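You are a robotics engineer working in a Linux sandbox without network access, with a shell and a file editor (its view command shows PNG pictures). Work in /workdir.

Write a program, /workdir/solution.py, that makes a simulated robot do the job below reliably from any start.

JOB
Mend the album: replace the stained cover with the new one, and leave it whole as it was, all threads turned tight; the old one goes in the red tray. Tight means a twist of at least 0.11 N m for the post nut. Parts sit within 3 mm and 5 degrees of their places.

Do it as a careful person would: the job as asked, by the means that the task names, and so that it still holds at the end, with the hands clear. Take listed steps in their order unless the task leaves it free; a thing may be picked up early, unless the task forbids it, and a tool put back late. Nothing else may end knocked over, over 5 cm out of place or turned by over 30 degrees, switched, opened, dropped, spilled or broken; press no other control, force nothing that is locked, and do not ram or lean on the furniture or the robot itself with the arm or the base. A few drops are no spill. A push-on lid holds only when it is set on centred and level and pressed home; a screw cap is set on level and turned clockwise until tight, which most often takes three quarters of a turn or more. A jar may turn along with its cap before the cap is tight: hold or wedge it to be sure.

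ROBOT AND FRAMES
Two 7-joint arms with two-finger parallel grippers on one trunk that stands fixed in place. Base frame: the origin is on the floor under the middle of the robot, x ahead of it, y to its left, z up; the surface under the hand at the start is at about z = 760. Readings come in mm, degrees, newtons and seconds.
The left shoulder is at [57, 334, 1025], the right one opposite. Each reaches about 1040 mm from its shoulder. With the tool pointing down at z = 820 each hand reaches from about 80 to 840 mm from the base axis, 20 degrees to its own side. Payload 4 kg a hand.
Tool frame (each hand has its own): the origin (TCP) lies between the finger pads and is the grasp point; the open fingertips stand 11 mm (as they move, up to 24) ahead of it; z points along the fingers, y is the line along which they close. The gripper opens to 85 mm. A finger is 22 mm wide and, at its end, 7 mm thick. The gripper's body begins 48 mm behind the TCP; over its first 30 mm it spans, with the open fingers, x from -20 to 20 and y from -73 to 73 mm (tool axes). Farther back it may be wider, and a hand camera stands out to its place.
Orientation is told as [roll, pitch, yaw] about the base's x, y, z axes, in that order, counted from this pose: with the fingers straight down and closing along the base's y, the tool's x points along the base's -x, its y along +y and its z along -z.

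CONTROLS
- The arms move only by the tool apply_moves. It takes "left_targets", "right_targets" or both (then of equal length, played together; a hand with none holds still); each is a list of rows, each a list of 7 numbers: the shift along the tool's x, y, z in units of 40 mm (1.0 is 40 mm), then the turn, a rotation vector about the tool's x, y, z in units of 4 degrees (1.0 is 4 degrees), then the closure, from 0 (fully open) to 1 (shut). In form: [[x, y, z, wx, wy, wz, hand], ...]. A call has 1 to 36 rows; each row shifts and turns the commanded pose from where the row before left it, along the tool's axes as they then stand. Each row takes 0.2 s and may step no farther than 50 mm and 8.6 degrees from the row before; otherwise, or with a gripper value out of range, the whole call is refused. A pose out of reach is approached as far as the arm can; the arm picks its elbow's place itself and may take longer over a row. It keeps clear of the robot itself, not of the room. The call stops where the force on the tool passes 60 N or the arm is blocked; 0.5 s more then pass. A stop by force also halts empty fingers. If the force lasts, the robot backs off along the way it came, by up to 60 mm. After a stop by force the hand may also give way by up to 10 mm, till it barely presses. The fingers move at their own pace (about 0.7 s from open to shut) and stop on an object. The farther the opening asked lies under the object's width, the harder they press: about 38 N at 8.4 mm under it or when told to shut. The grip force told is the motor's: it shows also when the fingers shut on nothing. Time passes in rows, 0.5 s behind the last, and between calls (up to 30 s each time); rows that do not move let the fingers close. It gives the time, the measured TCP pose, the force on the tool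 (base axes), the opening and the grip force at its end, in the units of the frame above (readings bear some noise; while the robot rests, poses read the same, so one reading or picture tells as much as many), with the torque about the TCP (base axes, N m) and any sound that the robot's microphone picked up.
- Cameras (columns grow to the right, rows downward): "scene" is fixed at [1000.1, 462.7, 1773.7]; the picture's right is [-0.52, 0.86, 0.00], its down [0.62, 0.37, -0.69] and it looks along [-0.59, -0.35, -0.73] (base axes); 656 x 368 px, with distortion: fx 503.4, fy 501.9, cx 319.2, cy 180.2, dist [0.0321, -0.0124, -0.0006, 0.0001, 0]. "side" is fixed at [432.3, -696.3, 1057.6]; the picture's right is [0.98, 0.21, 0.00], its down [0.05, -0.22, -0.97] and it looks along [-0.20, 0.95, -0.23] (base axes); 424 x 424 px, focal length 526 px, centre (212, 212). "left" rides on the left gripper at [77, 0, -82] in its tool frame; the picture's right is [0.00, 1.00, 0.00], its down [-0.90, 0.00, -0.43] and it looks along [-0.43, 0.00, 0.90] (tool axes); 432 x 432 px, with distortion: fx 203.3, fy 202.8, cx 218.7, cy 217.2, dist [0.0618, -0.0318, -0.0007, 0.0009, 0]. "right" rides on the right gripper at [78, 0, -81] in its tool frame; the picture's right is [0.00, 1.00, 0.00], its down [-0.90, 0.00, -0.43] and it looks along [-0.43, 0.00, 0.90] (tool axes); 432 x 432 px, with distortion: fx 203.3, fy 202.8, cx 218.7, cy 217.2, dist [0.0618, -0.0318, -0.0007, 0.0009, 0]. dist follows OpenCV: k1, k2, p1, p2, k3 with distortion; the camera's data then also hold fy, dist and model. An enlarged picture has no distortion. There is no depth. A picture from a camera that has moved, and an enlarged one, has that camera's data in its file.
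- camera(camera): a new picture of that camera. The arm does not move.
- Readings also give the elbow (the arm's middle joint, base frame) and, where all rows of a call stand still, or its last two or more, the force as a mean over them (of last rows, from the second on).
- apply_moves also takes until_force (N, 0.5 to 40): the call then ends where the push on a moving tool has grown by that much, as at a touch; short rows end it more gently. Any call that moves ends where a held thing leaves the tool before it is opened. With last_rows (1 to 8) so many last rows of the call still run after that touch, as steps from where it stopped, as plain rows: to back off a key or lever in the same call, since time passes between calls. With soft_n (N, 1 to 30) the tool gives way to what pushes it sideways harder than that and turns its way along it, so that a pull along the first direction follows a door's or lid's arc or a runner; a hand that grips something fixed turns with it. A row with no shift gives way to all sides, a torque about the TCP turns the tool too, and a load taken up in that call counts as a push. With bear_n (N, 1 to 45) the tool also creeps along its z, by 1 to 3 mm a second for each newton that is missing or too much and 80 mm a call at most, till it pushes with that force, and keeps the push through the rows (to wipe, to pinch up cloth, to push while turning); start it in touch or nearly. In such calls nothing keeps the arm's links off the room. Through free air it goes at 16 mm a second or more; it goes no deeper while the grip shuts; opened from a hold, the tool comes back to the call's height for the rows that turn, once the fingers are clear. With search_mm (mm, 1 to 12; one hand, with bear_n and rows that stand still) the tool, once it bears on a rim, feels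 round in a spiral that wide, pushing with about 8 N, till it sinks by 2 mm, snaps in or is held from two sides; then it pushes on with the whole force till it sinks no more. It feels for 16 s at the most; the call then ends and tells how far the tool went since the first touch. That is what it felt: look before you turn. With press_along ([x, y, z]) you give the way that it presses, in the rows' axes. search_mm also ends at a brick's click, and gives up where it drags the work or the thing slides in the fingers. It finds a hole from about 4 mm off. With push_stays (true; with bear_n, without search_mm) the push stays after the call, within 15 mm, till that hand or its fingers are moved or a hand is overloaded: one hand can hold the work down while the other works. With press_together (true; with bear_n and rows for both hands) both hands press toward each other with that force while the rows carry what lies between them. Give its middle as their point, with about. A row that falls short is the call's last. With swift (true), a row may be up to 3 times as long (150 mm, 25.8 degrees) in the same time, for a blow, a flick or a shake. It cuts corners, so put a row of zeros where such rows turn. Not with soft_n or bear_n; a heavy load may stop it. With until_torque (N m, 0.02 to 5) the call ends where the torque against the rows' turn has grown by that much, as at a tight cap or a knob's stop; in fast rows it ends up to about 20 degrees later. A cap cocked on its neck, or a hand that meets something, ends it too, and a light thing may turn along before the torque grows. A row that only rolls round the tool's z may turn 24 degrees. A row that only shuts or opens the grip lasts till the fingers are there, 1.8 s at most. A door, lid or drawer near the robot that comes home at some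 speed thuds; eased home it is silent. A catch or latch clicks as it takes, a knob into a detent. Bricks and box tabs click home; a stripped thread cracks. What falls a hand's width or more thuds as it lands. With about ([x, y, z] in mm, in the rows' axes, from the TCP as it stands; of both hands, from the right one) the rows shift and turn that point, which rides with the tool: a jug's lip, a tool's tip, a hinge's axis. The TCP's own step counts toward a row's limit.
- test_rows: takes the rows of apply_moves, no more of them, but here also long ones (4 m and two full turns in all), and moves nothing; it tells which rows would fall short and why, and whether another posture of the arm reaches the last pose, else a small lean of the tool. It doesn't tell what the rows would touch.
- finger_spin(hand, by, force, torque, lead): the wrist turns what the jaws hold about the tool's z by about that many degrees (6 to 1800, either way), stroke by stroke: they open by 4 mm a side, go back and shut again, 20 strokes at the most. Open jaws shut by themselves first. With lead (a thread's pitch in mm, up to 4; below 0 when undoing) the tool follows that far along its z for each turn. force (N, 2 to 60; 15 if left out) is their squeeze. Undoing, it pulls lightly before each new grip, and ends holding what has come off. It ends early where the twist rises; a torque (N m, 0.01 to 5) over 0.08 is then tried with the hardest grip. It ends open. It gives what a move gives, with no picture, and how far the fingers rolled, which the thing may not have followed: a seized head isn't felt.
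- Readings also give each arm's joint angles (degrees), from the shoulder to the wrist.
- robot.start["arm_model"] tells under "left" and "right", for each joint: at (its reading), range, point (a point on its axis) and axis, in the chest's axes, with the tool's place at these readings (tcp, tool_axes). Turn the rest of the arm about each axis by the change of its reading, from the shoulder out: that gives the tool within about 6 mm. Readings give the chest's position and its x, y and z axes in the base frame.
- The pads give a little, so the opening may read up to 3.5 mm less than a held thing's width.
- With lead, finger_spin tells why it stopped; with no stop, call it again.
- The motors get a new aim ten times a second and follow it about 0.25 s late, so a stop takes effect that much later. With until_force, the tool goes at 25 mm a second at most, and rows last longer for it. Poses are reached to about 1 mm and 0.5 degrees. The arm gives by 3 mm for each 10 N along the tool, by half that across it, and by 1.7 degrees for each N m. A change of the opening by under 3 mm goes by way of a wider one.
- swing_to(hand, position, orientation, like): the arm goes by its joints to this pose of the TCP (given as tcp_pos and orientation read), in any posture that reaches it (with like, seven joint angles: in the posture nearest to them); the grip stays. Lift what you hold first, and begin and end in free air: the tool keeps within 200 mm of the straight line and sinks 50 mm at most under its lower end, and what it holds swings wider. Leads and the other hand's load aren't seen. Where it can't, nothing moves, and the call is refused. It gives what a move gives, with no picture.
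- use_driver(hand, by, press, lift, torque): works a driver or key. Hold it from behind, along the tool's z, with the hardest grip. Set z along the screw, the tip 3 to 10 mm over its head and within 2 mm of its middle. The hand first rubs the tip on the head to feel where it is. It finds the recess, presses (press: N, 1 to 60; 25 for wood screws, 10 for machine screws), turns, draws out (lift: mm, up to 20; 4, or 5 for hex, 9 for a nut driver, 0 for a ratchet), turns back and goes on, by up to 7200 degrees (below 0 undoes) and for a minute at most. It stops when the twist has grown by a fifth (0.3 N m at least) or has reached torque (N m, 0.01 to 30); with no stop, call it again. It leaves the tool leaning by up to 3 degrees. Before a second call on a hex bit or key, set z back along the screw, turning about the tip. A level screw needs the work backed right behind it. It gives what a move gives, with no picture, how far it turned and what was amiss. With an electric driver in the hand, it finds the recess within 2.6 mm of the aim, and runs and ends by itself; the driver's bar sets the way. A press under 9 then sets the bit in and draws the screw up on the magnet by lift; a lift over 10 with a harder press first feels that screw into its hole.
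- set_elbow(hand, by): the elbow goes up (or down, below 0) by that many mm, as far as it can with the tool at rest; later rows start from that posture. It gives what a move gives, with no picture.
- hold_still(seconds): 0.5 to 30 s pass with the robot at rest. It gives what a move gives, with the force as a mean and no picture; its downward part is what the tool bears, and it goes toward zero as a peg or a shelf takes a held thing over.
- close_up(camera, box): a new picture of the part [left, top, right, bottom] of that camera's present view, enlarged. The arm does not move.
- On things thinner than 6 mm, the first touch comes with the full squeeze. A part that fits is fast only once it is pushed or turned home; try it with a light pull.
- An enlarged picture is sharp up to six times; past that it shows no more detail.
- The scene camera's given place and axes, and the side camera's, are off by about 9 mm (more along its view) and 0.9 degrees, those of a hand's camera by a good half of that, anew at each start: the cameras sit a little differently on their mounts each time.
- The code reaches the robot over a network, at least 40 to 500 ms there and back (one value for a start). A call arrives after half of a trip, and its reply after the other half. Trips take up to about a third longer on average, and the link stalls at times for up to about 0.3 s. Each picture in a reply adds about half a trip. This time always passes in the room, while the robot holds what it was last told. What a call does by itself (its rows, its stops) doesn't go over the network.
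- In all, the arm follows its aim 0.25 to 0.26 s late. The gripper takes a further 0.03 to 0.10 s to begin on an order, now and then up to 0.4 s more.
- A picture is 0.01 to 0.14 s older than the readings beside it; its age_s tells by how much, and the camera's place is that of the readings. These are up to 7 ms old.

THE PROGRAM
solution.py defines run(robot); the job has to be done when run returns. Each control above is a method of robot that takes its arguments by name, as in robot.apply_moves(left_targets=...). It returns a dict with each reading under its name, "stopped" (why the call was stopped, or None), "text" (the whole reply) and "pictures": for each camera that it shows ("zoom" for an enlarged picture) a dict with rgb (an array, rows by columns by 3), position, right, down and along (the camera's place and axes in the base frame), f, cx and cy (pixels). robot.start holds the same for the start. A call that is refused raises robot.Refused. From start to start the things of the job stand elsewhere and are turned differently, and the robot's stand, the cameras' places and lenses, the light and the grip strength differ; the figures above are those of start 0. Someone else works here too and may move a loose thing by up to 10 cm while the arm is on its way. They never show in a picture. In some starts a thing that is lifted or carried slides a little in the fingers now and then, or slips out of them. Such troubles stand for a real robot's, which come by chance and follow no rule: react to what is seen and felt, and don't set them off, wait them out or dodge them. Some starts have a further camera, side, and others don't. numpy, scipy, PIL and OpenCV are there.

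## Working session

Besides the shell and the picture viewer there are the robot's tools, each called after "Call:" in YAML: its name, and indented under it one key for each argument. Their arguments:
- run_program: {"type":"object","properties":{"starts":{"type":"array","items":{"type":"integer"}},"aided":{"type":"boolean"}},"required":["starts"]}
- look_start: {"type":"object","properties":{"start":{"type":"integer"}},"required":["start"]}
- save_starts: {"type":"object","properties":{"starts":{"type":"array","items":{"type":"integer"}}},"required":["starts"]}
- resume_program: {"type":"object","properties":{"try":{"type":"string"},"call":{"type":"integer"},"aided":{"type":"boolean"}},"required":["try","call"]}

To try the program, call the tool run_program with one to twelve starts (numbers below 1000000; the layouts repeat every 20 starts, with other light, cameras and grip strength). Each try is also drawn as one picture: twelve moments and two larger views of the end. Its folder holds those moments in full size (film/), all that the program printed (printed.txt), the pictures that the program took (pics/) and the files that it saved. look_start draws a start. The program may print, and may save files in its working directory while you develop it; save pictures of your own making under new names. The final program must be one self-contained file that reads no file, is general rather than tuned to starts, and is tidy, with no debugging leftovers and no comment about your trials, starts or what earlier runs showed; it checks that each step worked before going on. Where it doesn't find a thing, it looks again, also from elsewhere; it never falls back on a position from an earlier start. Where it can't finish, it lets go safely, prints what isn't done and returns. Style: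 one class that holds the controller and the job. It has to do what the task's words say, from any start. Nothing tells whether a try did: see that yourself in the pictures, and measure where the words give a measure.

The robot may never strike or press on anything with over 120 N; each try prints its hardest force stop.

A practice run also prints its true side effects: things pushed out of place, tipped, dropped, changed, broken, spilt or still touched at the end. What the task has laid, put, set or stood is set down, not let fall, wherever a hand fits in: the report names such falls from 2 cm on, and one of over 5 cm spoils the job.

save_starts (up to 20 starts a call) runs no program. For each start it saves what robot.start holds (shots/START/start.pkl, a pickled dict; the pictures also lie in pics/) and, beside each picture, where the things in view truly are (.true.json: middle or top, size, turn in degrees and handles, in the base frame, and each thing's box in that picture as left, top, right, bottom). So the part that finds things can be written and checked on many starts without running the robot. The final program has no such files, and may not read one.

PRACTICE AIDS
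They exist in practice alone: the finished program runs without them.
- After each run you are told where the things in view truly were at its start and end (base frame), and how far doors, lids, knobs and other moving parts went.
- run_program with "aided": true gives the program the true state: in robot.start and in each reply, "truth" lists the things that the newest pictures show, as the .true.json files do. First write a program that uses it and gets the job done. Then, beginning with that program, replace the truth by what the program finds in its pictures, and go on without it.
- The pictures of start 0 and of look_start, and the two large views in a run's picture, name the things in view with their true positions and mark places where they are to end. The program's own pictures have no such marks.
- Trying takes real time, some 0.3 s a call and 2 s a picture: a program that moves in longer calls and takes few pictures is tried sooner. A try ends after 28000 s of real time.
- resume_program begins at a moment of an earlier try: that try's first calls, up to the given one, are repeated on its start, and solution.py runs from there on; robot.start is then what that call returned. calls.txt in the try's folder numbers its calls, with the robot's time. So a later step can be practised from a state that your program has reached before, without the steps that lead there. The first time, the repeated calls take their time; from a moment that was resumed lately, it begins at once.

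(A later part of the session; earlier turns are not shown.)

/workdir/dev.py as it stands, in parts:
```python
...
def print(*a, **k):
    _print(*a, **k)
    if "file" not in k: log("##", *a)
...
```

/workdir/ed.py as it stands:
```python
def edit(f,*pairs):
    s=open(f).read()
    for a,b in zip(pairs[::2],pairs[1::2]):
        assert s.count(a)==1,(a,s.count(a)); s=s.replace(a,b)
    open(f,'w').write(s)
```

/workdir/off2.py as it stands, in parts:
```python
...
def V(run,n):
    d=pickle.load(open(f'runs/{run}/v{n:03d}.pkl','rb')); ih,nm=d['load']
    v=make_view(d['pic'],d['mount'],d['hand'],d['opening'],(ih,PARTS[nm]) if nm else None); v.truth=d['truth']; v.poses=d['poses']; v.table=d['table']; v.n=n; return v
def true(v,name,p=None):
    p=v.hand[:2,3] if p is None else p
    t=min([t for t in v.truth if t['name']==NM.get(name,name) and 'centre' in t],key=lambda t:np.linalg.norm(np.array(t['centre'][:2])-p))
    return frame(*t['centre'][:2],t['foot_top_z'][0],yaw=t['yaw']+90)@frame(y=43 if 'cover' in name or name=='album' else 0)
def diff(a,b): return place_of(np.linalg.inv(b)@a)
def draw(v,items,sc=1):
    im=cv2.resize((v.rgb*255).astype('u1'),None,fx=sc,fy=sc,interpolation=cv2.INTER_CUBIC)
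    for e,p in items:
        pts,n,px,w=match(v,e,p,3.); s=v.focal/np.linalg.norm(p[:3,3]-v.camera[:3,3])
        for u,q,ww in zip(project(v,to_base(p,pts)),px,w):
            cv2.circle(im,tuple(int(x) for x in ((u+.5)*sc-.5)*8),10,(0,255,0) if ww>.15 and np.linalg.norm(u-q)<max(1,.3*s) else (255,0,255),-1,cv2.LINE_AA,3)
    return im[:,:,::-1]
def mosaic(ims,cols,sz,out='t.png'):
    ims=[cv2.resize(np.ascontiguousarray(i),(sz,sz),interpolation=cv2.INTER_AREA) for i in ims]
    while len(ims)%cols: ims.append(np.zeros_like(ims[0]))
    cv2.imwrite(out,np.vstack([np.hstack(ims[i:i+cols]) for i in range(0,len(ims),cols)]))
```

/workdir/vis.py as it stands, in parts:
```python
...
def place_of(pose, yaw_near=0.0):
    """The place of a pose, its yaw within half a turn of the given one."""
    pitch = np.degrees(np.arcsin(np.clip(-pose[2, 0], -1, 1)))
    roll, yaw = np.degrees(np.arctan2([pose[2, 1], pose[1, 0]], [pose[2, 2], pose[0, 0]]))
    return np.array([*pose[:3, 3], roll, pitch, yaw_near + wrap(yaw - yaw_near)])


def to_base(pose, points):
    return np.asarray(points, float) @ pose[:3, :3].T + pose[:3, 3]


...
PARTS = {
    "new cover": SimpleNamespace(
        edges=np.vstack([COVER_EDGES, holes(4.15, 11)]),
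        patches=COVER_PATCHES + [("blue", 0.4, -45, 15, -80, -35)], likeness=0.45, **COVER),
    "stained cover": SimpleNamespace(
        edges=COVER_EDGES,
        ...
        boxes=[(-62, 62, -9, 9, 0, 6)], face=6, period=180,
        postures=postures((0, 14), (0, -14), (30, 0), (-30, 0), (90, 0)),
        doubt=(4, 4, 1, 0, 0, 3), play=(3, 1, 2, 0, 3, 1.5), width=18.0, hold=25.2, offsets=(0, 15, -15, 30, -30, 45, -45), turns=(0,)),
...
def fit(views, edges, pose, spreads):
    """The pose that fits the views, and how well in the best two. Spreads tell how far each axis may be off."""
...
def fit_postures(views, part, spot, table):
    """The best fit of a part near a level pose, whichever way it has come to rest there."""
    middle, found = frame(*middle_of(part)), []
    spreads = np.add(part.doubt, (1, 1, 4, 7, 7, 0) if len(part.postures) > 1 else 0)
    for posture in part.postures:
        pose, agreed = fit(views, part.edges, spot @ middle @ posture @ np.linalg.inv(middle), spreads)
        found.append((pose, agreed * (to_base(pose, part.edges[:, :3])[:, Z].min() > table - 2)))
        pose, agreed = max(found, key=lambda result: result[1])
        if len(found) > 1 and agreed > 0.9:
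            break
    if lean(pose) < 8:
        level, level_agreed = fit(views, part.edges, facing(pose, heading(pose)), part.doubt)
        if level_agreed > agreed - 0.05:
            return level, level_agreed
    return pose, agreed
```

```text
truly, at the start (base frame, mm): album middle [506.0, 22.0, 784.0], turned -78.0 degrees; new cover middle [476.0, 239.0, 777.0], turned -102.0 degrees; spine strip middle [496.0, 64.0, 796.0], turned -78.0 degrees; post nut middle [455.0, 55.0, 805.0], turned -78.0 degrees; post nut middle [537.0, 73.0, 805.0], turned -78.0 degrees; stained cover middle [506.0, 22.0, 787.0], turned -78.0 degrees; red tray top [477.0, -170.0, 764.0], turned -90.0 degrees; red tray middle [477.0, -170.0, 771.0], turned -90.0 degrees; blank board middle [715.0, -80.0, 761.0], turned 2.0 degrees; cover board middle [715.0, 170.0, 761.0], turned -87.0 degrees; blank board middle [720.0, 20.0, 761.0], turned -3.0 degrees
truly, at the end (base frame, mm): album middle [506.0, 17.0, 784.0], turned -76.0 degrees; new cover middle [476.0, 239.0, 777.0], turned -102.0 degrees; spine strip middle [582.0, 156.0, 763.0], turned -75.0 degrees; post nut middle [488.0, 119.0, 766.0], turned -97.0 degrees; post nut middle [423.0, 108.0, 766.0], turned -94.0 degrees; stained cover middle [372.0, -30.0, 773.0], turned -89.0 degrees; red tray top [477.0, -170.0, 764.0], turned -90.0 degrees; red tray middle [477.0, -170.0, 771.0], turned -90.0 degrees; blank board middle [720.0, 20.0, 761.0], turned -3.0 degrees; blank board middle [715.0, -80.0, 761.0], turned 2.0 degrees; cover board middle [715.0, 170.0, 761.0], turned -87.0 degrees
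Trouble: INJECTED drop of the strip at [496.  60. 844.].
The tray is not where it was; looking for it.
The tray is not where it was; looking for it.
Trouble: the tray is nowhere to be seen.
While setting down: the hand does not reach its place.
Trouble: the stained cover is nowhere to be seen.
Not done: discard the stained cover; put on the new cover; put on the strip; screw on the near nut; screw on the far nut; check the stained cover; check the album.
robot time 1018.4 real 2391 views 127 calls 289

start 112: the program ran to its end; ended at 2604 s after 985 calls; force stops 0; side effects: none; picture: runs/021_start112/film.png
truly, at the start (base frame, mm): album middle [492.0, 133.0, 784.0], turned -96.0 degrees; new cover middle [515.0, 317.0, 777.0], turned -102.0 degrees; spine strip middle [497.0, 176.0, 796.0], turned -96.0 degrees; post nut middle [455.0, 180.0, 805.0], turned -96.0 degrees; post nut middle [539.0, 172.0, 805.0], turned -96.0 degrees; stained cover middle [492.0, 133.0, 787.0], turned -96.0 degrees; red tray top [477.0, -70.0, 764.0], turned -90.0 degrees; red tray middle [477.0, -70.0, 771.0], turned -90.0 degrees; cover board middle [715.0, 270.0, 761.0], turned -87.0 degrees; bone folder middle [825.0, 339.0, 763.0], turned -82.0 degrees; blank board middle [715.0, 20.0, 761.0], turned 2.0 degrees
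truly, at the end (base frame, mm): album middle [601.0, 165.0, 784.0], turned -105.0 degrees; new cover middle [515.0, 317.0, 777.0], turned -102.0 degrees; spine strip middle [612.0, 206.0, 796.0], turned -104.0 degrees; post nut middle [519.0, 240.0, 766.0], turned -130.0 degrees; post nut middle [456.0, 239.0, 766.0], turned -126.0 degrees; stained cover middle [602.0, 164.0, 787.0], turned -104.0 degrees; red tray top [477.0, -70.0, 764.0], turned -90.0 degrees; red tray middle [477.0, -70.0, 771.0], turned -90.0 degrees; blank board middle [715.0, 20.0, 761.0], turned 2.0 degrees; blank board middle [746.0, 110.0, 761.0], turned -9.0 degrees
ling it clear.
The fingers have no room at the strip; pulling it clear.
The fingers have no room at the strip; pulling it clear.
Trouble: the strip cannot be taken hold of.
The stained cover is not where it was; looking for it.
The fingers have no room at the strip; pulling it clear.
The fingers have no room at the strip; pulling it clear.
The fingers have no room at the strip; pulling it clear.
The fingers have no room at the strip; pulling it clear.
The fingers have no room at the strip; pulling it clear.
The fingers have no room at the strip; pulling it clear.
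Trouble: the strip cannot be taken hold of.
The stained cover is not where it was; looking for it.
The fingers have no room at the strip; pulling it clear.
The fingers have no room at the strip; pulling it clear.
The fingers have no room at the strip; pulling it clear.
The fingers have no room at the strip; pulling it clear.
The fingers have no room at the strip; pulling it clear.
The fingers have no room at the strip; pulling it clear.
Trouble: the strip cannot be taken hold of.
The fingers have no room at the strip; pulling it clear.
The fingers have no room at the strip; pulling it clear.
The fingers have no room at the strip; pulling it clear.
The fingers have no room at the strip; pulling it clear.
The fingers have no room at the strip; pulling it clear.
The fingers have no room at the strip; pulling it clear.
Trouble: the strip cannot be taken hold of.
The fingers have no room at the strip; pulling it clear.
The fingers have no room at the strip; pulling it clear.
The fingers have no room at the strip; pulling it clear.
The fingers have no room at the strip; pulling it clear.
The fingers have no room at the strip; pulling it clear.
The fingers have no room at the strip; pulling it clear.
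Trouble: the strip cannot be taken hold of.
The stained cover is not where it was; looking for it.
The fingers have no room at the strip; pulling it clear.
The fingers have no room at the strip; pulling it clear.
The fingers have no room at the strip; pulling it clear.
The fingers have no room at the strip; pulling it clear.
The fingers have no room at the strip; pulling it clear.
The fingers have no room at the strip; pulling it clear.
Trouble: the strip cannot be taken hold of.
Not done: take off the strip; discard the stained cover; put on the new cover; put on the strip; screw on the near nut; screw on the far nut; check the stained cover; check the album.
robot time 2603.6 real 5105 views 273 calls 709

start 113: the program ran to its end; ended at 1172 s after 508 calls; force stops 0; side effects: none; picture: runs/021_start113/film.png
truly, at the start (base frame, mm): album middle [560.0, 84.0, 784.0], turned -55.0 degrees; new cover middle [526.0, 279.0, 777.0], turned -67.0 degrees; spine strip middle [535.0, 119.0, 796.0], turned -55.0 degrees; post nut middle [501.0, 94.0, 805.0], turned -55.0 degrees; post nut middle [570.0, 143.0, 805.0], turned -55.0 degrees; stained cover middle [560.0, 84.0, 787.0], turned -55.0 degrees; red tray top [527.0, -120.0, 764.0], turned -90.0 degrees; red tray middle [527.0, -120.0, 771.0], turned -90.0 degrees; cover board middle [765.0, 220.0, 761.0], turned -87.0 degrees; bone folder middle [875.0, 288.0, 763.0], turned -82.0 degrees; blank board middle [770.0, 70.0, 761.0], turned -3.0 degrees
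truly, at the end (base frame, mm): album middle [563.0, 83.0, 784.0], turned -50.0 degrees; new cover middle [563.0, 84.0, 787.0], turned -50.0 degrees; spine strip middle [535.0, 116.0, 796.0], turned -50.0 degrees; post nut middle [503.0, 89.0, 805.0], turned 64.0 degrees; post nut middle [567.0, 143.0, 805.0], turned 47.0 degrees; stained cover middle [527.0, -129.0, 769.0], turned -90.0 degrees; red tray top [527.0, -120.0, 764.0], turned -90.0 degrees; red tray middle [527.0, -120.0, 771.0], turned -90.0 degrees; cover rest middle [526.0, 279.0, 766.0], turned 23.0 degrees; blank board middle [770.0, 70.0, 761.0], turned -3.0 degrees; blank board middle [765.0, -30.0, 761.0], turned 2.0 degrees
Trouble: INJECTED drop of the stained cover at [527. 116. 846.].
Trouble: INJECTED drop of the new cover at [508. 318. 848.].
Trouble: the strip slipped out of the fingers.
The album is mended.
robot time 1171.8 real 2371 views 115 calls 390

start 114: the program ran to its end; ended at 2141 s after 961 calls; force stops 0; side effects: none; picture: runs/021_start114/film.png
truly, at the start (base frame, mm): album middle [487.0, 55.0, 784.0], turned -89.0 degrees; new cover middle [537.0, 232.0, 777.0], turned -55.0 degrees; spine strip middle [487.0, 98.0, 796.0], turned -89.0 degrees; post nut middle [445.0, 97.0, 805.0], turned -89.0 degrees; post nut middle [529.0, 98.0, 805.0], turned -89.0 degrees; stained cover middle [487.0, 55.0, 787.0], turned -89.0 degrees; red tray top [477.0, -170.0, 764.0], turned -90.0 degrees; red tray middle [477.0, -170.0, 771.0], turned -90.0 degrees; cover board middle [715.0, 170.0, 761.0], turned -87.0 degrees; bone folder middle [825.0, 238.0, 763.0], turned -82.0 degrees; blank board middle [715.0, -80.0, 761.0], turned 2.0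 degrees
truly, at the end (base frame, mm): album middle [624.0, 78.0, 784.0], turned -98.0 degrees; new cover middle [537.0, 232.0, 777.0], turned -55.0 degrees; spine strip middle [630.0, 120.0, 796.0], turned -97.0 degrees; post nut middle [444.0, 151.0, 766.0], turned -126.0 degrees; post nut middle [601.0, 145.0, 766.0], turned 173.0 degrees; stained cover middle [625.0, 77.0, 787.0], turned -97.0 degrees; red tray top [477.0, -170.0, 764.0], turned -90.0 degrees; red tray middle [477.0, -170.0, 771.0], turned -90.0 degrees; blank board middle [715.0, -80.0, 761.0], turned 2.0 degrees; blank board middle [768.0, 13.0, 761.0], turned -8.0 degrees; cover board middle [744.0, 177.0, 761.0], turned -73.0 degrees
 it clear.
The fingers have no room at the strip; pulling it clear.
The fingers have no room at the strip; pulling it clear.
The fingers have no room at the strip; pulling it clear.
The fingers have no room at the strip; pulling it clear.
Trouble: the strip cannot be taken hold of.
The fingers have no room at the strip; pulling it clear.
The fingers have no room at the strip; pulling it clear.
The fingers have no room at the strip; pulling it clear.
The fingers have no room at the strip; pulling it clear.
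The fingers have no room at the strip; pulling it clear.
The fingers have no room at the strip; pulling it clear.
Trouble: the strip cannot be taken hold of.
The stained cover is not where it was; looking for it.
The fingers have no room at the strip; pulling it clear.
The fingers have no room at the strip; pulling it clear.
The fingers have no room at the strip; pulling it clear.
The fingers have no room at the strip; pulling it clear.
The fingers have no room at the strip; pulling it clear.
The fingers have no room at the strip; pulling it clear.
Trouble: the strip cannot be taken hold of.
The fingers have no room at the strip; pulling it clear.
The fingers have no room at the strip; pulling it clear.
The fingers have no room at the strip; pulling it clear.
The fingers have no room at the strip; pulling it clear.
The fingers have no room at the strip; pulling it clear.
The fingers have no room at the strip; pulling it clear.
Trouble: the strip cannot be taken hold of.
The fingers have no room at the strip; pulling it clear.
The fingers have no room at the strip; pulling it clear.
The fingers have no room at the strip; pulling it clear.
The fingers have no room at the strip; pulling it clear.
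The fingers have no room at the strip; pulling it clear.
The fingers have no room at the strip; pulling it clear.
Trouble: the strip cannot be taken hold of.
The fingers have no room at the strip; pulling it clear.
The fingers have no room at the strip; pulling it clear.
The fingers have no room at the strip; pulling it clear.
The fingers have no room at the strip; pulling it clear.
The fingers have no room at the strip; pulling it clear.
The fingers have no room at the strip; pulling it clear.
Trouble: the strip cannot be taken hold of.
Not done: take off the strip; discard the stained cover; put on the new cover; put on the strip; screw on the near nut; screw on the far nut; check the stained cover; check the album.
robot time 2140.9 real 4455 views 261 calls 697

start 115: the program ran to its end; ended at 999 s after 491 calls; force stops 0; side effects: none; picture: runs/021_start115/film.png
truly, at the start (base frame, mm): album middle [376.0, 40.0, 784.0], turned -109.0 degrees; new cover middle [372.0, 239.0, 777.0], turned -61.0 degrees; spine strip middle [390.0, 81.0, 796.0], turned -109.0 degrees; post nut middle [350.0, 94.0, 805.0], turned -109.0 degrees; post nut middle [430.0, 68.0, 805.0], turned -109.0 degrees; stained cover middle [376.0, 40.0, 787.0], turned -109.0 degrees; red tray top [377.0, -170.0, 764.0], turned -90.0 degrees; red tray middle [377.0, -170.0, 771.0], turned -90.0 degrees; blank board middle [615.0, -80.0, 761.0], turned 2.0 degrees; cover board middle [615.0, 170.0, 761.0], turned -87.0 degrees; bone folder middle [725.0, 238.0, 763.0], turned -82.0 degrees; blank board middle [620.0, 20.0, 761.0], turned -3.0 degrees; pencil middle [745.0, -50.0, 764.0], turned 82.0 degrees; lamp post middle [944.0, 342.0, 1115.0],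 turned to 0.0 degrees (shut 0.0, open 60.0); eraser middle [730.0, 110.0, 766.0], turned -70.0 degrees
truly, at the end (base frame, mm): album middle [384.0, 36.0, 784.0], turned -104.0 degrees; new cover middle [384.0, 36.0, 787.0], turned -104.0 degrees; spine strip middle [394.0, 78.0, 796.0], turned -104.0 degrees; post nut middle [354.0, 88.0, 805.0], turned 13.0 degrees; post nut middle [435.0, 68.0, 805.0], turned 24.0 degrees; stained cover middle [376.0, -180.0, 769.0], turned -91.0 degrees; red tray top [377.0, -170.0, 764.0], turned -90.0 degrees; blank board middle [620.0, 20.0, 761.0], turned -3.0 degrees; cover rest middle [372.0, 239.0, 766.0], turned 29.0 degrees; cover board middle [615.0, 170.0, 761.0], turned -87.0 degrees; blank board middle [615.0, -80.0, 761.0], turned 2.0 degrees; red tray middle [377.0, -170.0, 771.0], turned -90.0 degrees; eraser middle [730.0, 110.0, 766.0], turned -70.0 degrees; red thread middle [618.0, -601.0, 763.0]; red thread tail middle [608.0, -621.0, 763.0]; pencil middle [745.0, -50.0, 764.0], turned 82.0 degrees
truly, parts that move: lamp post turns from 0 (shut) to 60 (open) degrees: 0 at the start, 0 to 0 on the way, 0 at the end
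The tray is not where it was; looking for it.
Trouble: INJECTED drop of the strip at [444.  77. 843.].
Trouble: INJECTED drop of the strip at [504. 142. 824.].
The album is mended.
robot time 998.9 real 2154 views 113 calls 372

start 116: the program ran to its end; ended at 1036 s after 480 calls; force stops 0; side effects: none; picture: runs/021_start116/film.png
truly, at the start (base frame, mm): album middle [535.0, 10.0, 784.0], turned -89.0 degrees; new cover middle [484.0, 180.0, 777.0], turned -97.0 degrees; spine strip middle [535.0, 53.0, 796.0], turned -89.0 degrees; post nut middle [493.0, 53.0, 805.0], turned -89.0 degrees; post nut middle [577.0, 54.0, 805.0], turned -89.0 degrees; stained cover middle [535.0, 10.0, 787.0], turned -89.0 degrees; red tray top [477.0, -220.0, 764.0], turned -90.0 degrees; red tray middle [477.0, -220.0, 771.0], turned -90.0 degrees; cover board middle [715.0, 120.0, 761.0], turned -87.0 degrees; blank board middle [715.0, -130.0, 761.0], turned 2.0 degrees; bone folder middle [825.0, 189.0, 763.0], turned -82.0 degrees
truly, at the end (base frame, mm): album middle [544.0, 6.0, 784.0], turned -85.0 degrees; new cover middle [544.0, 5.0, 787.0], turned -85.0 degrees; spine strip middle [540.0, 49.0, 796.0], turned -85.0 degrees; post nut middle [498.0, 45.0, 805.0], turned 29.0 degrees; post nut middle [582.0, 52.0, 805.0], turned 26.0 degrees; stained cover middle [477.0, -230.0, 769.0], turned -90.0 degrees; red tray top [477.0, -220.0, 764.0], turned -90.0 degrees; cover rest middle [484.0, 180.0, 766.0], turned -7.0 degrees; red tray middle [477.0, -220.0, 771.0], turned -90.0 degrees; cover board middle [715.0, 120.0, 761.0], turned -87.0 degrees; blank board middle [720.0, -30.0, 761.0], turned -3.0 degrees; blank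 board middle [715.0, -130.0, 761.0], turned 2.0 degrees
Trouble: INJECTED drop of the stained cover at [ 479. -185.  844.].
The album is mended.
robot time 1035.7 real 2258 views 107 calls 371

start 117: the program ran to its end; ended at 2497 s after 978 calls; force stops 0; side effects: none; picture: runs/021_start117/film.png
truly, at the start (base frame, mm): album middle [453.0, -20.0, 784.0], turned -68.0 degrees; new cover middle [494.0, 146.0, 777.0], turned -95.0 degrees; spine strip middle [437.0, 20.0, 796.0], turned -68.0 degrees; post nut middle [398.0, 5.0, 805.0], turned -68.0 degrees; post nut middle [476.0, 36.0, 805.0], turned -68.0 degrees; stained cover middle [453.0, -20.0, 787.0], turned -68.0 degrees; red tray top [427.0, -220.0, 764.0], turned -90.0 degrees; red tray middle [427.0, -220.0, 771.0], turned -90.0 degrees; cover board middle [665.0, 120.0, 761.0], turned -87.0 degrees; blank board middle [665.0, -130.0, 761.0], turned 2.0 degrees
truly, at the end (base frame, mm): album middle [411.0, 0.0, 784.0], turned -50.0 degrees; new cover middle [548.0, 202.0, 776.0], turned -87.0 degrees; spine strip middle [382.0, 33.0, 796.0], turned -50.0 degrees; post nut middle [382.0, 75.0, 766.0], turned -75.0 degrees; post nut middle [383.0, 129.0, 766.0], turned 180.0 degrees; stained cover middle [410.0, 0.0, 787.0], turned -50.0 degrees; red tray top [427.0, -220.0, 764.0], turned -90.0 degrees; cover rest middle [505.0, 151.0, 766.0], turned -2.0 degrees; cover board middle [665.0, 120.0, 761.0], turned -87.0 degrees; red tray middle [427.0, -220.0, 771.0], turned -90.0 degrees; blank board middle [670.0, -30.0, 761.0], turned -3.0 degrees; blank board middle [665.0, -130.0, 761.0], turned 2.0 degrees; eraser middle [780.0, 60.0, 766.0],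 turned -70.0 degrees
 it clear.
The fingers have no room at the strip; pulling it clear.
The fingers have no room at the strip; pulling it clear.
The fingers have no room at the strip; pulling it clear.
The fingers have no room at the strip; pulling it clear.
Trouble: the strip cannot be taken hold of.
The fingers have no room at the strip; pulling it clear.
The fingers have no room at the strip; pulling it clear.
The fingers have no room at the strip; pulling it clear.
The fingers have no room at the strip; pulling it clear.
The fingers have no room at the strip; pulling it clear.
The fingers have no room at the strip; pulling it clear.
Trouble: the strip cannot be taken hold of.
The fingers have no room at the strip; pulling it clear.
The fingers have no room at the strip; pulling it clear.
The fingers have no room at the strip; pulling it clear.
The fingers have no room at the strip; pulling it clear.
The fingers have no room at the strip; pulling it clear.
The fingers have no room at the strip; pulling it clear.
Trouble: the strip cannot be taken hold of.
The fingers have no room at the strip; pulling it clear.
The fingers have no room at the strip; pulling it clear.
The fingers have no room at the strip; pulling it clear.
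The fingers have no room at the strip; pulling it clear.
The fingers have no room at the strip; pulling it clear.
The fingers have no room at the strip; pulling it clear.
Trouble: the strip cannot be taken hold of.
The stained cover is not where it was; looking for it.
The fingers have no room at the strip; pulling it clear.
The fingers have no room at the strip; pulling it clear.
The fingers have no room at the strip; pulling it clear.
The fingers have no room at the strip; pulling it clear.
The fingers have no room at the strip; pulling it clear.
The fingers have no room at the strip; pulling it clear.
Trouble: the strip cannot be taken hold of.
The fingers have no room at the strip; pulling it clear.
The fingers have no room at the strip; pulling it clear.
The fingers have no room at the strip; pulling it clear.
The fingers have no room at the strip; pulling it clear.
The fingers have no room at the strip; pulling it clear.
The fingers have no room at the strip; pulling it clear.
Trouble: the strip cannot be taken hold of.
Not done: take off the strip; discard the stained cover; put on the new cover; put on the strip; screw on the near nut; screw on the far nut; check the stained cover; check the album.
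robot time 2496.9 real 4788 views 265 calls 711

start 118: the program ran to its end; ended at 2734 s after 989 calls; force stops 0; side effects: none; picture: runs/021_start118/film.png
truly, at the start (base frame, mm): album middle [417.0, -29.0, 784.0], turned -58.0 degrees; new cover middle [370.0, 178.0, 777.0], turned -94.0 degrees; spine strip middle [395.0, 7.0, 796.0], turned -58.0 degrees; post nut middle [359.0, -15.0, 805.0], turned -58.0 degrees; post nut middle [430.0, 29.0, 805.0], turned -58.0 degrees; stained cover middle [417.0, -29.0, 787.0], turned -58.0 degrees; red tray top [377.0, -220.0, 764.0], turned -90.0 degrees; red tray middle [377.0, -220.0, 771.0], turned -90.0 degrees; blank board middle [615.0, -130.0, 761.0], turned 2.0 degrees; blank board middle [620.0, -30.0, 761.0], turned -3.0 degrees; pencil middle [745.0, -100.0, 764.0], turned 82.0 degrees; cover board middle [615.0, 120.0, 761.0], turned -87.0 degrees; thread roll middle [802.0, -277.0, 783.0], turned -78.0 degrees; eraser middle [730.0, 60.0, 766.0], turned -70.0 degrees; bone folder middle [725.0, 188.0, 763.0], turned -82.0 degrees; ruler middle [795.0, 0.0, 761.0], turned -88.0 degrees
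truly, at the end (base frame, mm): album middle [474.0, 58.0, 784.0], turned -60.0 degrees; new cover middle [370.0, 178.0, 777.0], turned -94.0 degrees; spine strip middle [452.0, 95.0, 796.0], turned -60.0 degrees; post nut middle [372.0, 60.0, 766.0], turned -59.0 degrees; post nut middle [325.0, 47.0, 766.0], turned 165.0 degrees; stained cover middle [473.0, 58.0, 787.0], turned -60.0 degrees; red tray top [377.0, -220.0, 764.0], turned -90.0 degrees; cover board middle [638.0, 138.0, 761.0], turned -74.0 degrees; blank board middle [645.0, -30.0, 761.0], turned -13.0 degrees; red tray middle [377.0, -220.0, 771.0], turned -90.0 degrees; blank board middle [615.0, -130.0, 761.0], turned 2.0 degrees; eraser middle [730.0, 60.0, 766.0], turned -70.0 degrees; bone folder middle [725.0, 188.0, 763.0], turned -82.0 degrees; pencil middle [745.0, -100.0, 764.0], turned 82.0 degrees; red thread middle [618.0, -651.0, 763.0]
ulling it clear.
The fingers have no room at the strip; pulling it clear.
Trouble: the strip cannot be taken hold of.
The stained cover is not where it was; looking for it.
The fingers have no room at the strip; pulling it clear.
The fingers have no room at the strip; pulling it clear.
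The fingers have no room at the strip; pulling it clear.
The fingers have no room at the strip; pulling it clear.
The fingers have no room at the strip; pulling it clear.
The fingers have no room at the strip; pulling it clear.
Trouble: the strip cannot be taken hold of.
The stained cover is not where it was; looking for it.
The fingers have no room at the strip; pulling it clear.
The fingers have no room at the strip; pulling it clear.
The fingers have no room at the strip; pulling it clear.
The fingers have no room at the strip; pulling it clear.
The fingers have no room at the strip; pulling it clear.
The fingers have no room at the strip; pulling it clear.
Trouble: the strip cannot be taken hold of.
The stained cover is not where it was; looking for it.
The fingers have no room at the strip; pulling it clear.
The fingers have no room at the strip; pulling it clear.
The fingers have no room at the strip; pulling it clear.
The fingers have no room at the strip; pulling it clear.
The fingers have no room at the strip; pulling it clear.
The fingers have no room at the strip; pulling it clear.
Trouble: the strip cannot be taken hold of.
The fingers have no room at the strip; pulling it clear.
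The fingers have no room at the strip; pulling it clear.
The fingers have no room at the strip; pulling it clear.
The fingers have no room at the strip; pulling it clear.
The fingers have no room at the strip; pulling it clear.
The fingers have no room at the strip; pulling it clear.
Trouble: the strip cannot be taken hold of.
The stained cover is not where it was; looking for it.
The fingers have no room at the strip; pulling it clear.
The fingers have no room at the strip; pulling it clear.
The fingers have no room at the strip; pulling it clear.
The fingers have no room at the strip; pulling it clear.
The fingers have no room at the strip; pulling it clear.
The fingers have no room at the strip; pulling it clear.
Trouble: the strip cannot be taken hold of.
Not done: take off the strip; discard the stained cover; put on the new cover; put on the strip; screw on the near nut; screw on the far nut; check the stained cover; check the album.
robot time 2733.2 real 5359 views 277 calls 709

start 119: the program ran to its end; ended at 2738 s after 1254 calls; force stops 0; side effects: blank board was pushed out of place; picture: runs/021_start119/film.png
truly, at the start (base frame, mm): album middle [477.0, 44.0, 784.0], turned -86.0 degrees; new cover middle [500.0, 211.0, 777.0], turned -118.0 degrees; spine strip middle [475.0, 87.0, 796.0], turned -86.0 degrees; post nut middle [433.0, 85.0, 805.0], turned -86.0 degrees; post nut middle [517.0, 90.0, 805.0], turned -86.0 degrees; stained cover middle [477.0, 44.0, 787.0], turned -86.0 degrees; red tray top [477.0, -120.0, 764.0], turned -90.0 degrees; red tray middle [477.0, -120.0, 771.0], turned -90.0 degrees; cover board middle [715.0, 220.0, 761.0], turned -87.0 degrees; blank board middle [715.0, -30.0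, 761.0], turned 2.0 degrees; bone folder middle [825.0, 289.0, 763.0], turned -82.0 degrees
truly, at the end (base frame, mm): album middle [623.0, 78.0, 784.0], turned -95.0 degrees; new cover middle [623.0, 79.0, 787.0], turned -95.0 degrees; spine strip middle [627.0, 121.0, 796.0], turned -96.0 degrees; post nut middle [585.0, 125.0, 805.0], turned 30.0 degrees; post nut middle [616.0, 145.0, 766.0], turned -125.0 degrees; stained cover middle [475.0, -130.0, 769.0], turned -90.0 degrees; red tray top [477.0, -120.0, 764.0], turned -90.0 degrees; cover rest middle [500.0, 211.0, 766.0], turned -28.0 degrees; red tray middle [477.0, -120.0, 771.0], turned -90.0 degrees; blank board middle [715.0, -30.0, 761.0], turned 2.0 degrees; cover board middle [715.0, 220.0, 761.0], turned -87.0 degrees; blank board middle [775.0, 64.0, 761.0], turned -6.0 degrees
gers have no room at the strip; pulling it clear.
The fingers have no room at the strip; pulling it clear.
Trouble: the strip cannot be taken hold of.
The fingers have no room at the strip; pulling it clear.
The fingers have no room at the strip; pulling it clear.
The fingers have no room at the strip; pulling it clear.
The fingers have no room at the strip; pulling it clear.
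The fingers have no room at the strip; pulling it clear.
The fingers have no room at the strip; pulling it clear.
Trouble: the strip cannot be taken hold of.
The fingers have no room at the strip; pulling it clear.
The fingers have no room at the strip; pulling it clear.
The fingers have no room at the strip; pulling it clear.
The fingers have no room at the strip; pulling it clear.
The fingers have no room at the strip; pulling it clear.
The fingers have no room at the strip; pulling it clear.
Trouble: the strip cannot be taken hold of.
The stained cover is not where it was; looking for it.
The fingers have no room at the strip; pulling it clear.
The fingers have no room at the strip; pulling it clear.
The fingers have no room at the strip; pulling it clear.
The fingers have no room at the strip; pulling it clear.
The fingers have no room at the strip; pulling it clear.
The fingers have no room at the strip; pulling it clear.
Trouble: the strip cannot be taken hold of.
The fingers have no room at the strip; pulling it clear.
The fingers have no room at the strip; pulling it clear.
The fingers have no room at the strip; pulling it clear.
The fingers have no room at the strip; pulling it clear.
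The fingers have no room at the strip; pulling it clear.
The fingers have no room at the strip; pulling it clear.
Trouble: the strip cannot be taken hold of.
The fingers have no room at the strip; pulling it clear.
The fingers have no room at the strip; pulling it clear.
The fingers have no room at the strip; pulling it clear.
The fingers have no room at the strip; pulling it clear.
Trouble: the far nut is no longer under the hand.
Trouble: the far nut is no longer under the hand.
Trouble: the far nut is no longer under the hand.
Trouble: the far nut is no longer under the hand.
Trouble: the far nut is no longer under the hand.
Trouble: the far nut is no longer under the hand.
Trouble: the far nut is no longer under the hand.
Trouble: the far nut is no longer under the hand.
Not done: screw on the far nut; check the stained cover; check the album.
robot time 2738.1 real 5622 views 361 calls 889
```

```bash
cd /workdir
for r in 108 109 112 114 117 118 119; do n=$(grep -n -m1 "no room" runs/021_start$r/log.txt | cut -d: -f1); ./lg 021_start$r $((n-7)) $((n-2)) | grep -E "fit|clear"; done
```

```text
 fit v[49, 50, 51, 52] strip q=1.00 [403.3 88.3 789.7 95.8 -0.4 7.2] err [0.7 -5.6 -6.6] yaw 0.2 lean 96
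 clearance -41.8 [451.1 69.1 787.5 95.8 -0.4 7.2]
 fit v[49, 50, 51, 52] strip q=1.00 [502.8 -2.4 790. 101.5 -0.1 -15.1] err [-3. -4.2 -6.6] yaw -0.1 lean 101
 clearance -48.2 [452.9 -14.5 784.9 101.5 -0.1 -15.1]
 fit v[49, 50, 51, 52] strip q=1.00 [500.3 173.1 790.7 98.6 -0.2 -3.8] err [-0.8 -5.8 -5.8] yaw 0.2 lean 99
 clearance -43.2 [453.8 151.2 786.8 98.6 -0.2 -3.8]
 fit v[49, 50, 51, 52] strip q=1.00 [489.2 90.8 790.1 96.5 -0.1 8. ] err [0.6 -6.1 -6.2] yaw -0.0 lean 96
 clearance -43.0 [448.1 59.8 787.2 96.5 -0.1 8. ]
 fit v[49, 50, 51, 52] strip q=1.00 [409.4 23. 791.5 113. -0.4 36.8] err [-11. 10.8 -5.7] yaw -0.2 lean 113
 clearance -49.0 [387.3 -22.5 781.3 113. -0.4 36.8]
 fit v[49, 50, 51, 52] strip q=1.00 [398.3 2.3 790.3 101.5 0.1 38.2] err [3.1 -5. -6.3] yaw 0.2 lean 102
 clearance -48.1 [448.9 10.8 785.2 101.5 0.1 38.2]
 fit v[49, 50, 51, 52] strip q=1.00 [469.1 79.8 790.1 97.3 -0.2 9.7] err [0.6 -6.2 -6.3] yaw -0.3 lean 97
 clearance -43.5 [517.7 62.7 787. 97.3 -0.2 9.7]
```

```bash
cd /workdir && for r in 108 109 112 114 117 118 119 110 111 113 115 116; do n=$(grep -n -m1 "take_off \['strip" runs/021_start$r/log.txt | cut -d: -f1); ./lg 021_start$r $((n+3)) $((n+8)) | grep -E "strip q" | cut -c1-120; done; cat > t2.py <<'E'
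from off2 import *
import re
S=PARTS['strip']; ims=[]
for r in (108,109,112,114):
    v=V(f'021_start{r}',48); p=v.poses['strip']; p2,q=fit([v],S.edges,p,S.doubt); ims.append(draw(v,[(S.edges,p2)],2)); print(q,diff(p2,true(v,'strip')), place_of(v.hand))
mosaic(ims,4,480)
E
python t2.py
```

```text
 fit v[45] strip q=0.76 [403.5 90.7 793.1 7.3] err [-0.5 -0.3 0.1] yaw 0.3
 fit v[45] strip q=0.78 [505.1 -0.5 793.1 -15.2] err [0.1 -0.5 0.1] yaw -0.2
 fit v[45] strip q=0.80 [500.9 176.1 792.6 -3.9] err [-0.1 0.1 -0.4] yaw 0.1
 fit v[45] strip q=0.82 [489.4 93.7 793. 7.5] err [0.4 -0.3 -0. ] yaw -0.5
 fit v[45] strip q=0.81 [421.4 9.4 792.9 36.9] err [-0.6 0.4 -0.1] yaw -0.1
 fit v[45] strip q=0.72 [397.8 5.5 792.9 37.8] err [0.8 -0.5 -0.1] yaw -0.2
 fit v[45] strip q=0.82 [469.2 83. 792.8 9.5] err [0.2 0. -0.2] yaw -0.5
 fit v[45] strip q=0.78 [428.7 12.8 793.2 27. ] err [-0.3 -0.2 0.2] yaw -0.0
 fit v[45] strip q=0.78 [495.2 59. 793.2 14.5] err [0.2 -1. 0.2] yaw 0.5
 fit v[45] strip q=0.81 [528.3 115.8 793.1 40.6] err [-0.7 -0.2 0.1] yaw -0.4
 fit v[45] strip q=0.78 [386.9 78.8 792.9 -13.4] err [-0.1 -0.2 -0.1] yaw 0.6
 fit v[45] strip q=0.77 [531. 48.7 792.9 6.9] err [-0. 0.7 -0.1] yaw -0.1
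0.7596153846153846 [-0.23 -0.08 -0.06  0.1  -0.1   0.21] [454.36  51.96 861.04  -0.07   0.19   7.15]
0.7692307692307693 [-0.62 -0.08  0.2   0.1  -0.1  -0.11] [537.89 -52.71 859.7   -0.03   0.3  -15.16]
0.7307692307692307 [-0.68 -0.09 -0.09 -0.1  -0.1   0.24] [543.26 128.87 858.13  -0.12  -0.09  -3.86]
0.7788461538461539 [-0.21 -0.45  0.03  0.   -0.   -0.08] [541.34  56.78 860.12   0.29   0.06   7.88]
```

View /workdir/t.png

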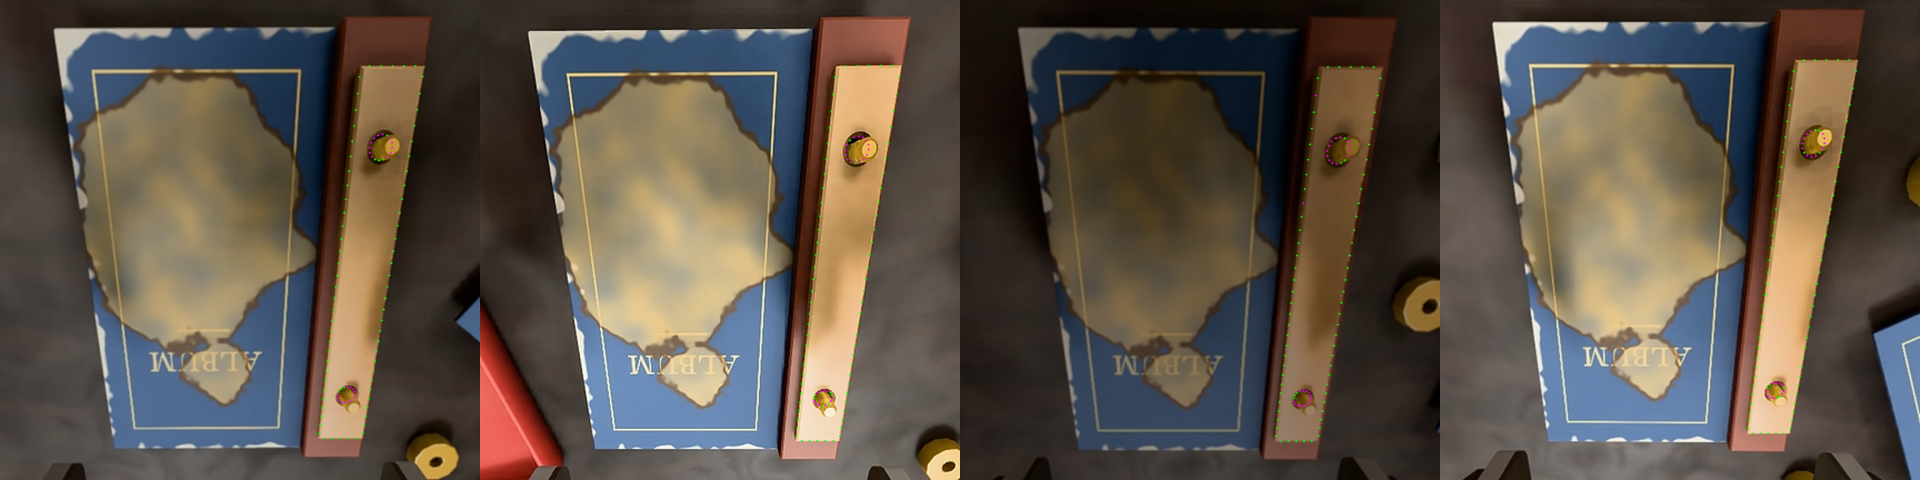

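```bash
cd /workdir && python - <<'E'
from ed import edit
edit('vis.py',', (30, 0), (-30, 0), (90, 0)),',', (30, 0), (-30, 0)),',
'''        found.append((pose, agreed * (to_base(pose, part.edges[:, :3])[:, Z].min() > table - 2)))
''','''        sunken = to_base(pose, part.edges[:, :3])[:, Z].min() < table - 2
        found.append((pose, 0 if sunken else agreed - (0.04 if found else 0)))
''','if len(found) > 1 and agreed > 0.9:','if len(found) > 1 and agreed > 0.85:')
E
g(){ grep -n "$2" runs/021_start$1/log.txt | head -${3:-1} | tail -1 | cut -d: -f1; }
n=$(g 110 "slipped"); ./lg 021_start110 $((n-6)) $((n+11)); echo; n=$(g 111 "tray is not"); ./lg 021_start111 $((n-2)) $((n+22)); echo;  n=$(g 115 "tray is not"); ./lg 021_start115 $((n-3)) $((n+4)); echo; n=$(g 119 "no longer under"); ./lg 021_start119 $((n-8)) $((n+12))
```

```text
 clearance 4.0 [377.9 180. 785.1 72.8]
 play t=536.5 13 {uforce: 4} [377.6 180.9 801.9 -0.3 0.1 72.9] F[-0.1, -1.0, 0.6] T0.0 op 26.0 
 fit v[67] strip q=1.00 [377.8 179.2 760.5 72.8] err [0.8 -0.8 0.5] yaw -0.2
 settle 0.8 n=2 [-0.31, 0.18, 0.13, 0.3, -0.1, -0.08]
 play t=541.0 6 {uforce: 2.5} [378. 178.2 785.6 -0.2 0.1 72.9] F[0.5, -0.1, -0.5] T-0.02 op 26.0 
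 play t=546.5 11 {} [442.3 73.8 842.5 0.5 0.1 46.6] F[-0.8, -0.1, 0.4] T0.01 op 0.0 e tool; the commanded pose is now the measured one 
## Trouble: the strip slipped out of the fingers.
let_go [] t=546.5
put_on [strip] t=548.8
 examine [strip] t=548.8
 fit v[68, 69, 70, 71] strip q=0.67 [501.8 148.3 758.2 -7.4 2.4 -14.2] err [64. 59.7 -1.9] yaw -83.2 lean 8
 fit v[68, 69, 70, 71] strip q=1.00 [438.2 89.4 759.7 68.4] err [0.2 0.4 -0.3] yaw -0.6
 examine -> True
 pick [strip] t=560.5
 best_grasp [strip] t=560.5
 clearance 0.7 [443.7 103.4 784.9 68.4]
 pull_clear [strip] t=560.5
## The fingers have no room at the strip; pulling it clear.

 play t=516.5 15 {} [587.8 63.1 859.5 0. -0.1 10.3] F[0.4, -0.1, 0.6] T-0.02 op 25.2 REACH
 fit v[55] tray q=0.00 [471.4 -169.5 760. 1.5] err [-5.6 0.5 0. ] yaw 1.5
## The tray is not where it was; looking for it.
 examine [tray] t=516.5
 play t=519.5 13 {} [588.1 63.2 859.3 0. -0.2 10.8] F[0.1, 0.1, 0.4] T0.0 op 83.0 REACH
 play t=520.8 10 {} [588.6 63.1 860.5 -0.2 0.3 10.8] F[0.3, 0.1, -0.4] T0.01 op 83.0 REACH
 play t=522.2 13 {} [582.7 59. 862.5 -0.5 -0.2 13.6] F[0.4, -0.3, -0.2] T0.03 op 83.0 REACH
 play t=523.6 13 {} [583.3 61.2 862.5 -0.3 -0.2 14.1] F[-0.1, -0.3, -0.7] T0.01 op 83.0 REACH
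 examine -> False
 examine [tray] t=528.2
 play t=531.1 14 {} [452. 49.8 1081.1 0.1 -0.1 0.2] F[-0.5, 0.3, -0.8] T-0.02 op 83.0 REACH
 play t=532.4 11 {} [453.7 48.2 1079.4 -0.6 0.2 0.2] F[-0.1, -0.1, -0.2] T-0.02 op 83.0 REACH
 play t=533.9 14 {} [453.4 48.9 1078.7 -0.3 -0.1 0.7] F[0.0, -0.1, -0.4] T-0.01 op 83.0 REACH
 play t=535.2 14 {} [454.3 49.2 1079.5 -0.3 -0.1 0.7] F[-0.5, -0.6, -0.4] T-0.03 op 83.0 REACH
 fit v[61, 62, 63, 64] tray q=0.80 [469.9 -168.5 760. 0.4] err [-7.1 1.5 0. ] yaw 0.4
 examine -> True
 play t=540.0 12 {} [469.5 47.6 1046.8 -0.2 -0. 3.1] F[-0.4, -0.6, 0.4] T0.02 op 83.0 REACH
 fit v[65] stained cover q=0.91 [494.8 59.9 781.7 14.5] err [-0.4 1.3 0.2] yaw 0.5
 pick [stained cover] t=540.0
 best_grasp [stained cover] t=540.0
 clearance 4.0 [494.8 59.9 810.5 14.5]
 play t=547.1 8 {uforce: 4} [494.3 61.1 829.4 -0. -0.1 14.8] F[-0.6, 0.5, 0.3] T0.03 op 32.3 
 fit v[66] stained cover q=0.88 [495.9 58.5 781.7 14.5] err [0.7 -0.1 0.2] yaw 0.5
 settle 0.8 n=1 [0.41, 0.19, 0.22, 0.0, 0.1, 0.21]
 play t=551.0 6 {uforce: 2.5} [495.8 59. 809.8 -0. -0.1 14.3] F[-0.4, 0.6, 0.2] T-0.01 op 32.3 

 settle 0.8 n=1 [-0.14, 0.13, -0.36, 0.2, 0.3, 0.17]
 play t=433.6 6 {uforce: 2.5} [386.5 78.3 810.7 -0.2 -0.3 -13.7] F[0.3, 0.6, -0.3] T-0.02 op 33.0 
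 fit v[51] tray q=0.00 [376.3 -171.4 759.8 -0. ] err [-0.7 -1.4 -0.2] yaw -0.0
## The tray is not where it was; looking for it.
 examine [tray] t=439.9
 fit v[52, 53, 54, 55] tray q=1.00 [375.6 -171.8 759.8 0.1] err [-1.4 -1.8 -0.2] yaw 0.1
 examine -> True
 fit v[56] stained cover q=0.70 [436. -137.7 880.3 -0.6 -0.4 90.5] err [-0.1 -0.3 -0.7] yaw 0.5

screw_on [far nut] t=2353.2
 fit v[288] new cover q=0.79 [627.2 121.1 781.4 -5.2] err [0.3 -0.7 -0.1] yaw -0.2
 fit v[289] near nut q=0.93 [615.4 144.5 759.9 0.3 -0.1 90. ] err [-0.6 -0.5 0.4] yaw 125.0
 pick [far nut] t=2359.6
 best_grasp [far nut] t=2359.6
 clearance 1.9 [615.5 150.5 787.9 0.3 -0.1 90. ]
 play t=2367.4 12 {uforce: 4} [614.7 149.5 805.6 0.6 -0.1 89.8] F[0.2, 0.3, 0.5] T0.04 op 29.2 
 fit v[290] near nut q=0.21 [615.6 144.8 759.9 0.3 -0.1 90. ] err [-0.3 -0.2 0.4] yaw 125.0
## Trouble: the far nut is no longer under the hand.
let_go [] t=2367.4
screw_on [far nut] t=2370.1
 fit v[291] new cover q=0.82 [627.3 121.2 781.5 -5.1] err [0.5 -0.7 -0. ] yaw -0.1
 examine [far nut] t=2373.6
 fit v[296, 297, 298, 299] near nut q=0.92 [615.8 144.9 760.4 -0. ] err [-0.2 -0.1 0.9] yaw 35.0
 examine -> True
 pick [far nut] t=2398.3
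 best_grasp [far nut] t=2398.3
 clearance 2.3 [615.8 150.9 787.8 90. ]
 play t=2409.0 12 {uforce: 4} [616.5 150.1 805.5 0.1 -0.2 90. ] F[0.1, 0.7, -0.3] T-0.01 op 28.5 
 fit v[300] near nut q=0.21 [615.9 144.9 759.8 -0. ] err [-0.1 -0.1 0.3] yaw 35.0
## Trouble: the far nut is no longer under the hand.
```

```bash
cd /workdir && n=$(grep -n -m1 "tray is not" runs/021_start111/log.txt | cut -d: -f1); ./lg 021_start111 $((n-16)) $((n-2)); python - <<'E'
from off2 import *
mosaic([draw(V('021_start110',68),[]),draw(V('021_start111',55),[]),draw(V('021_start115',51),[]),draw(V('021_start119',290),[]),draw(V('021_start119',289),[]),draw(V('021_start111',54),[])],3,432)
E
```

```text
 fit v[49, 50, 51, 52] strip q=0.82 [495.6 60.1 795.2 14.4] err [0.6 0.1 2.2] yaw 0.4
 examine -> True
 pick [strip] t=475.5
 best_grasp [strip] t=475.5
 clearance 4.0 [495.6 60.1 820.4 14.4]
 play t=492.1 6 {uforce: 4} [497.3 60.7 838.3 0.2 -0. 14.4] F[-0.3, -1.1, 0.2] T-0.02 op 25.5 
 fit v[53] strip q=0.77 [495.5 59.4 793.2 14.5] err [0.5 -0.6 0.2] yaw 0.5
 settle 0.8 n=3 [-0.19, 0.68, -0.11, -0.2, 0.0, 0.08]
 play t=498.5 6 {uforce: 2.5} [495.8 58.7 817.3 0.2 -0. 14.4] F[-0.7, 0.2, 0.0] T-0.04 op 25.5 
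 set_down [] t=501.2
 settle 1.5 n=1 [-0.11, -0.85, 0.21, -0.1, 0.2, 0.2]
 play t=508.8 18 {uforce: 2.5} [582.7 155.7 784.9 0.1 -0.1 14.8] F[0.2, 0.2, 0.5] T-0.02 op 18.2 
 fit v[54] strip q=1.00 [582. 155.5 760.3 0.1 -0.1 15.1] err [0. -0.5 0.3] yaw 0.1
discard [stained cover] t=513.8
 play t=516.5 15 {} [587.8 63.1 859.5 0. -0.1 10.3] F[0.4, -0.1, 0.6] T-0.02 op 25.2 REACH
```

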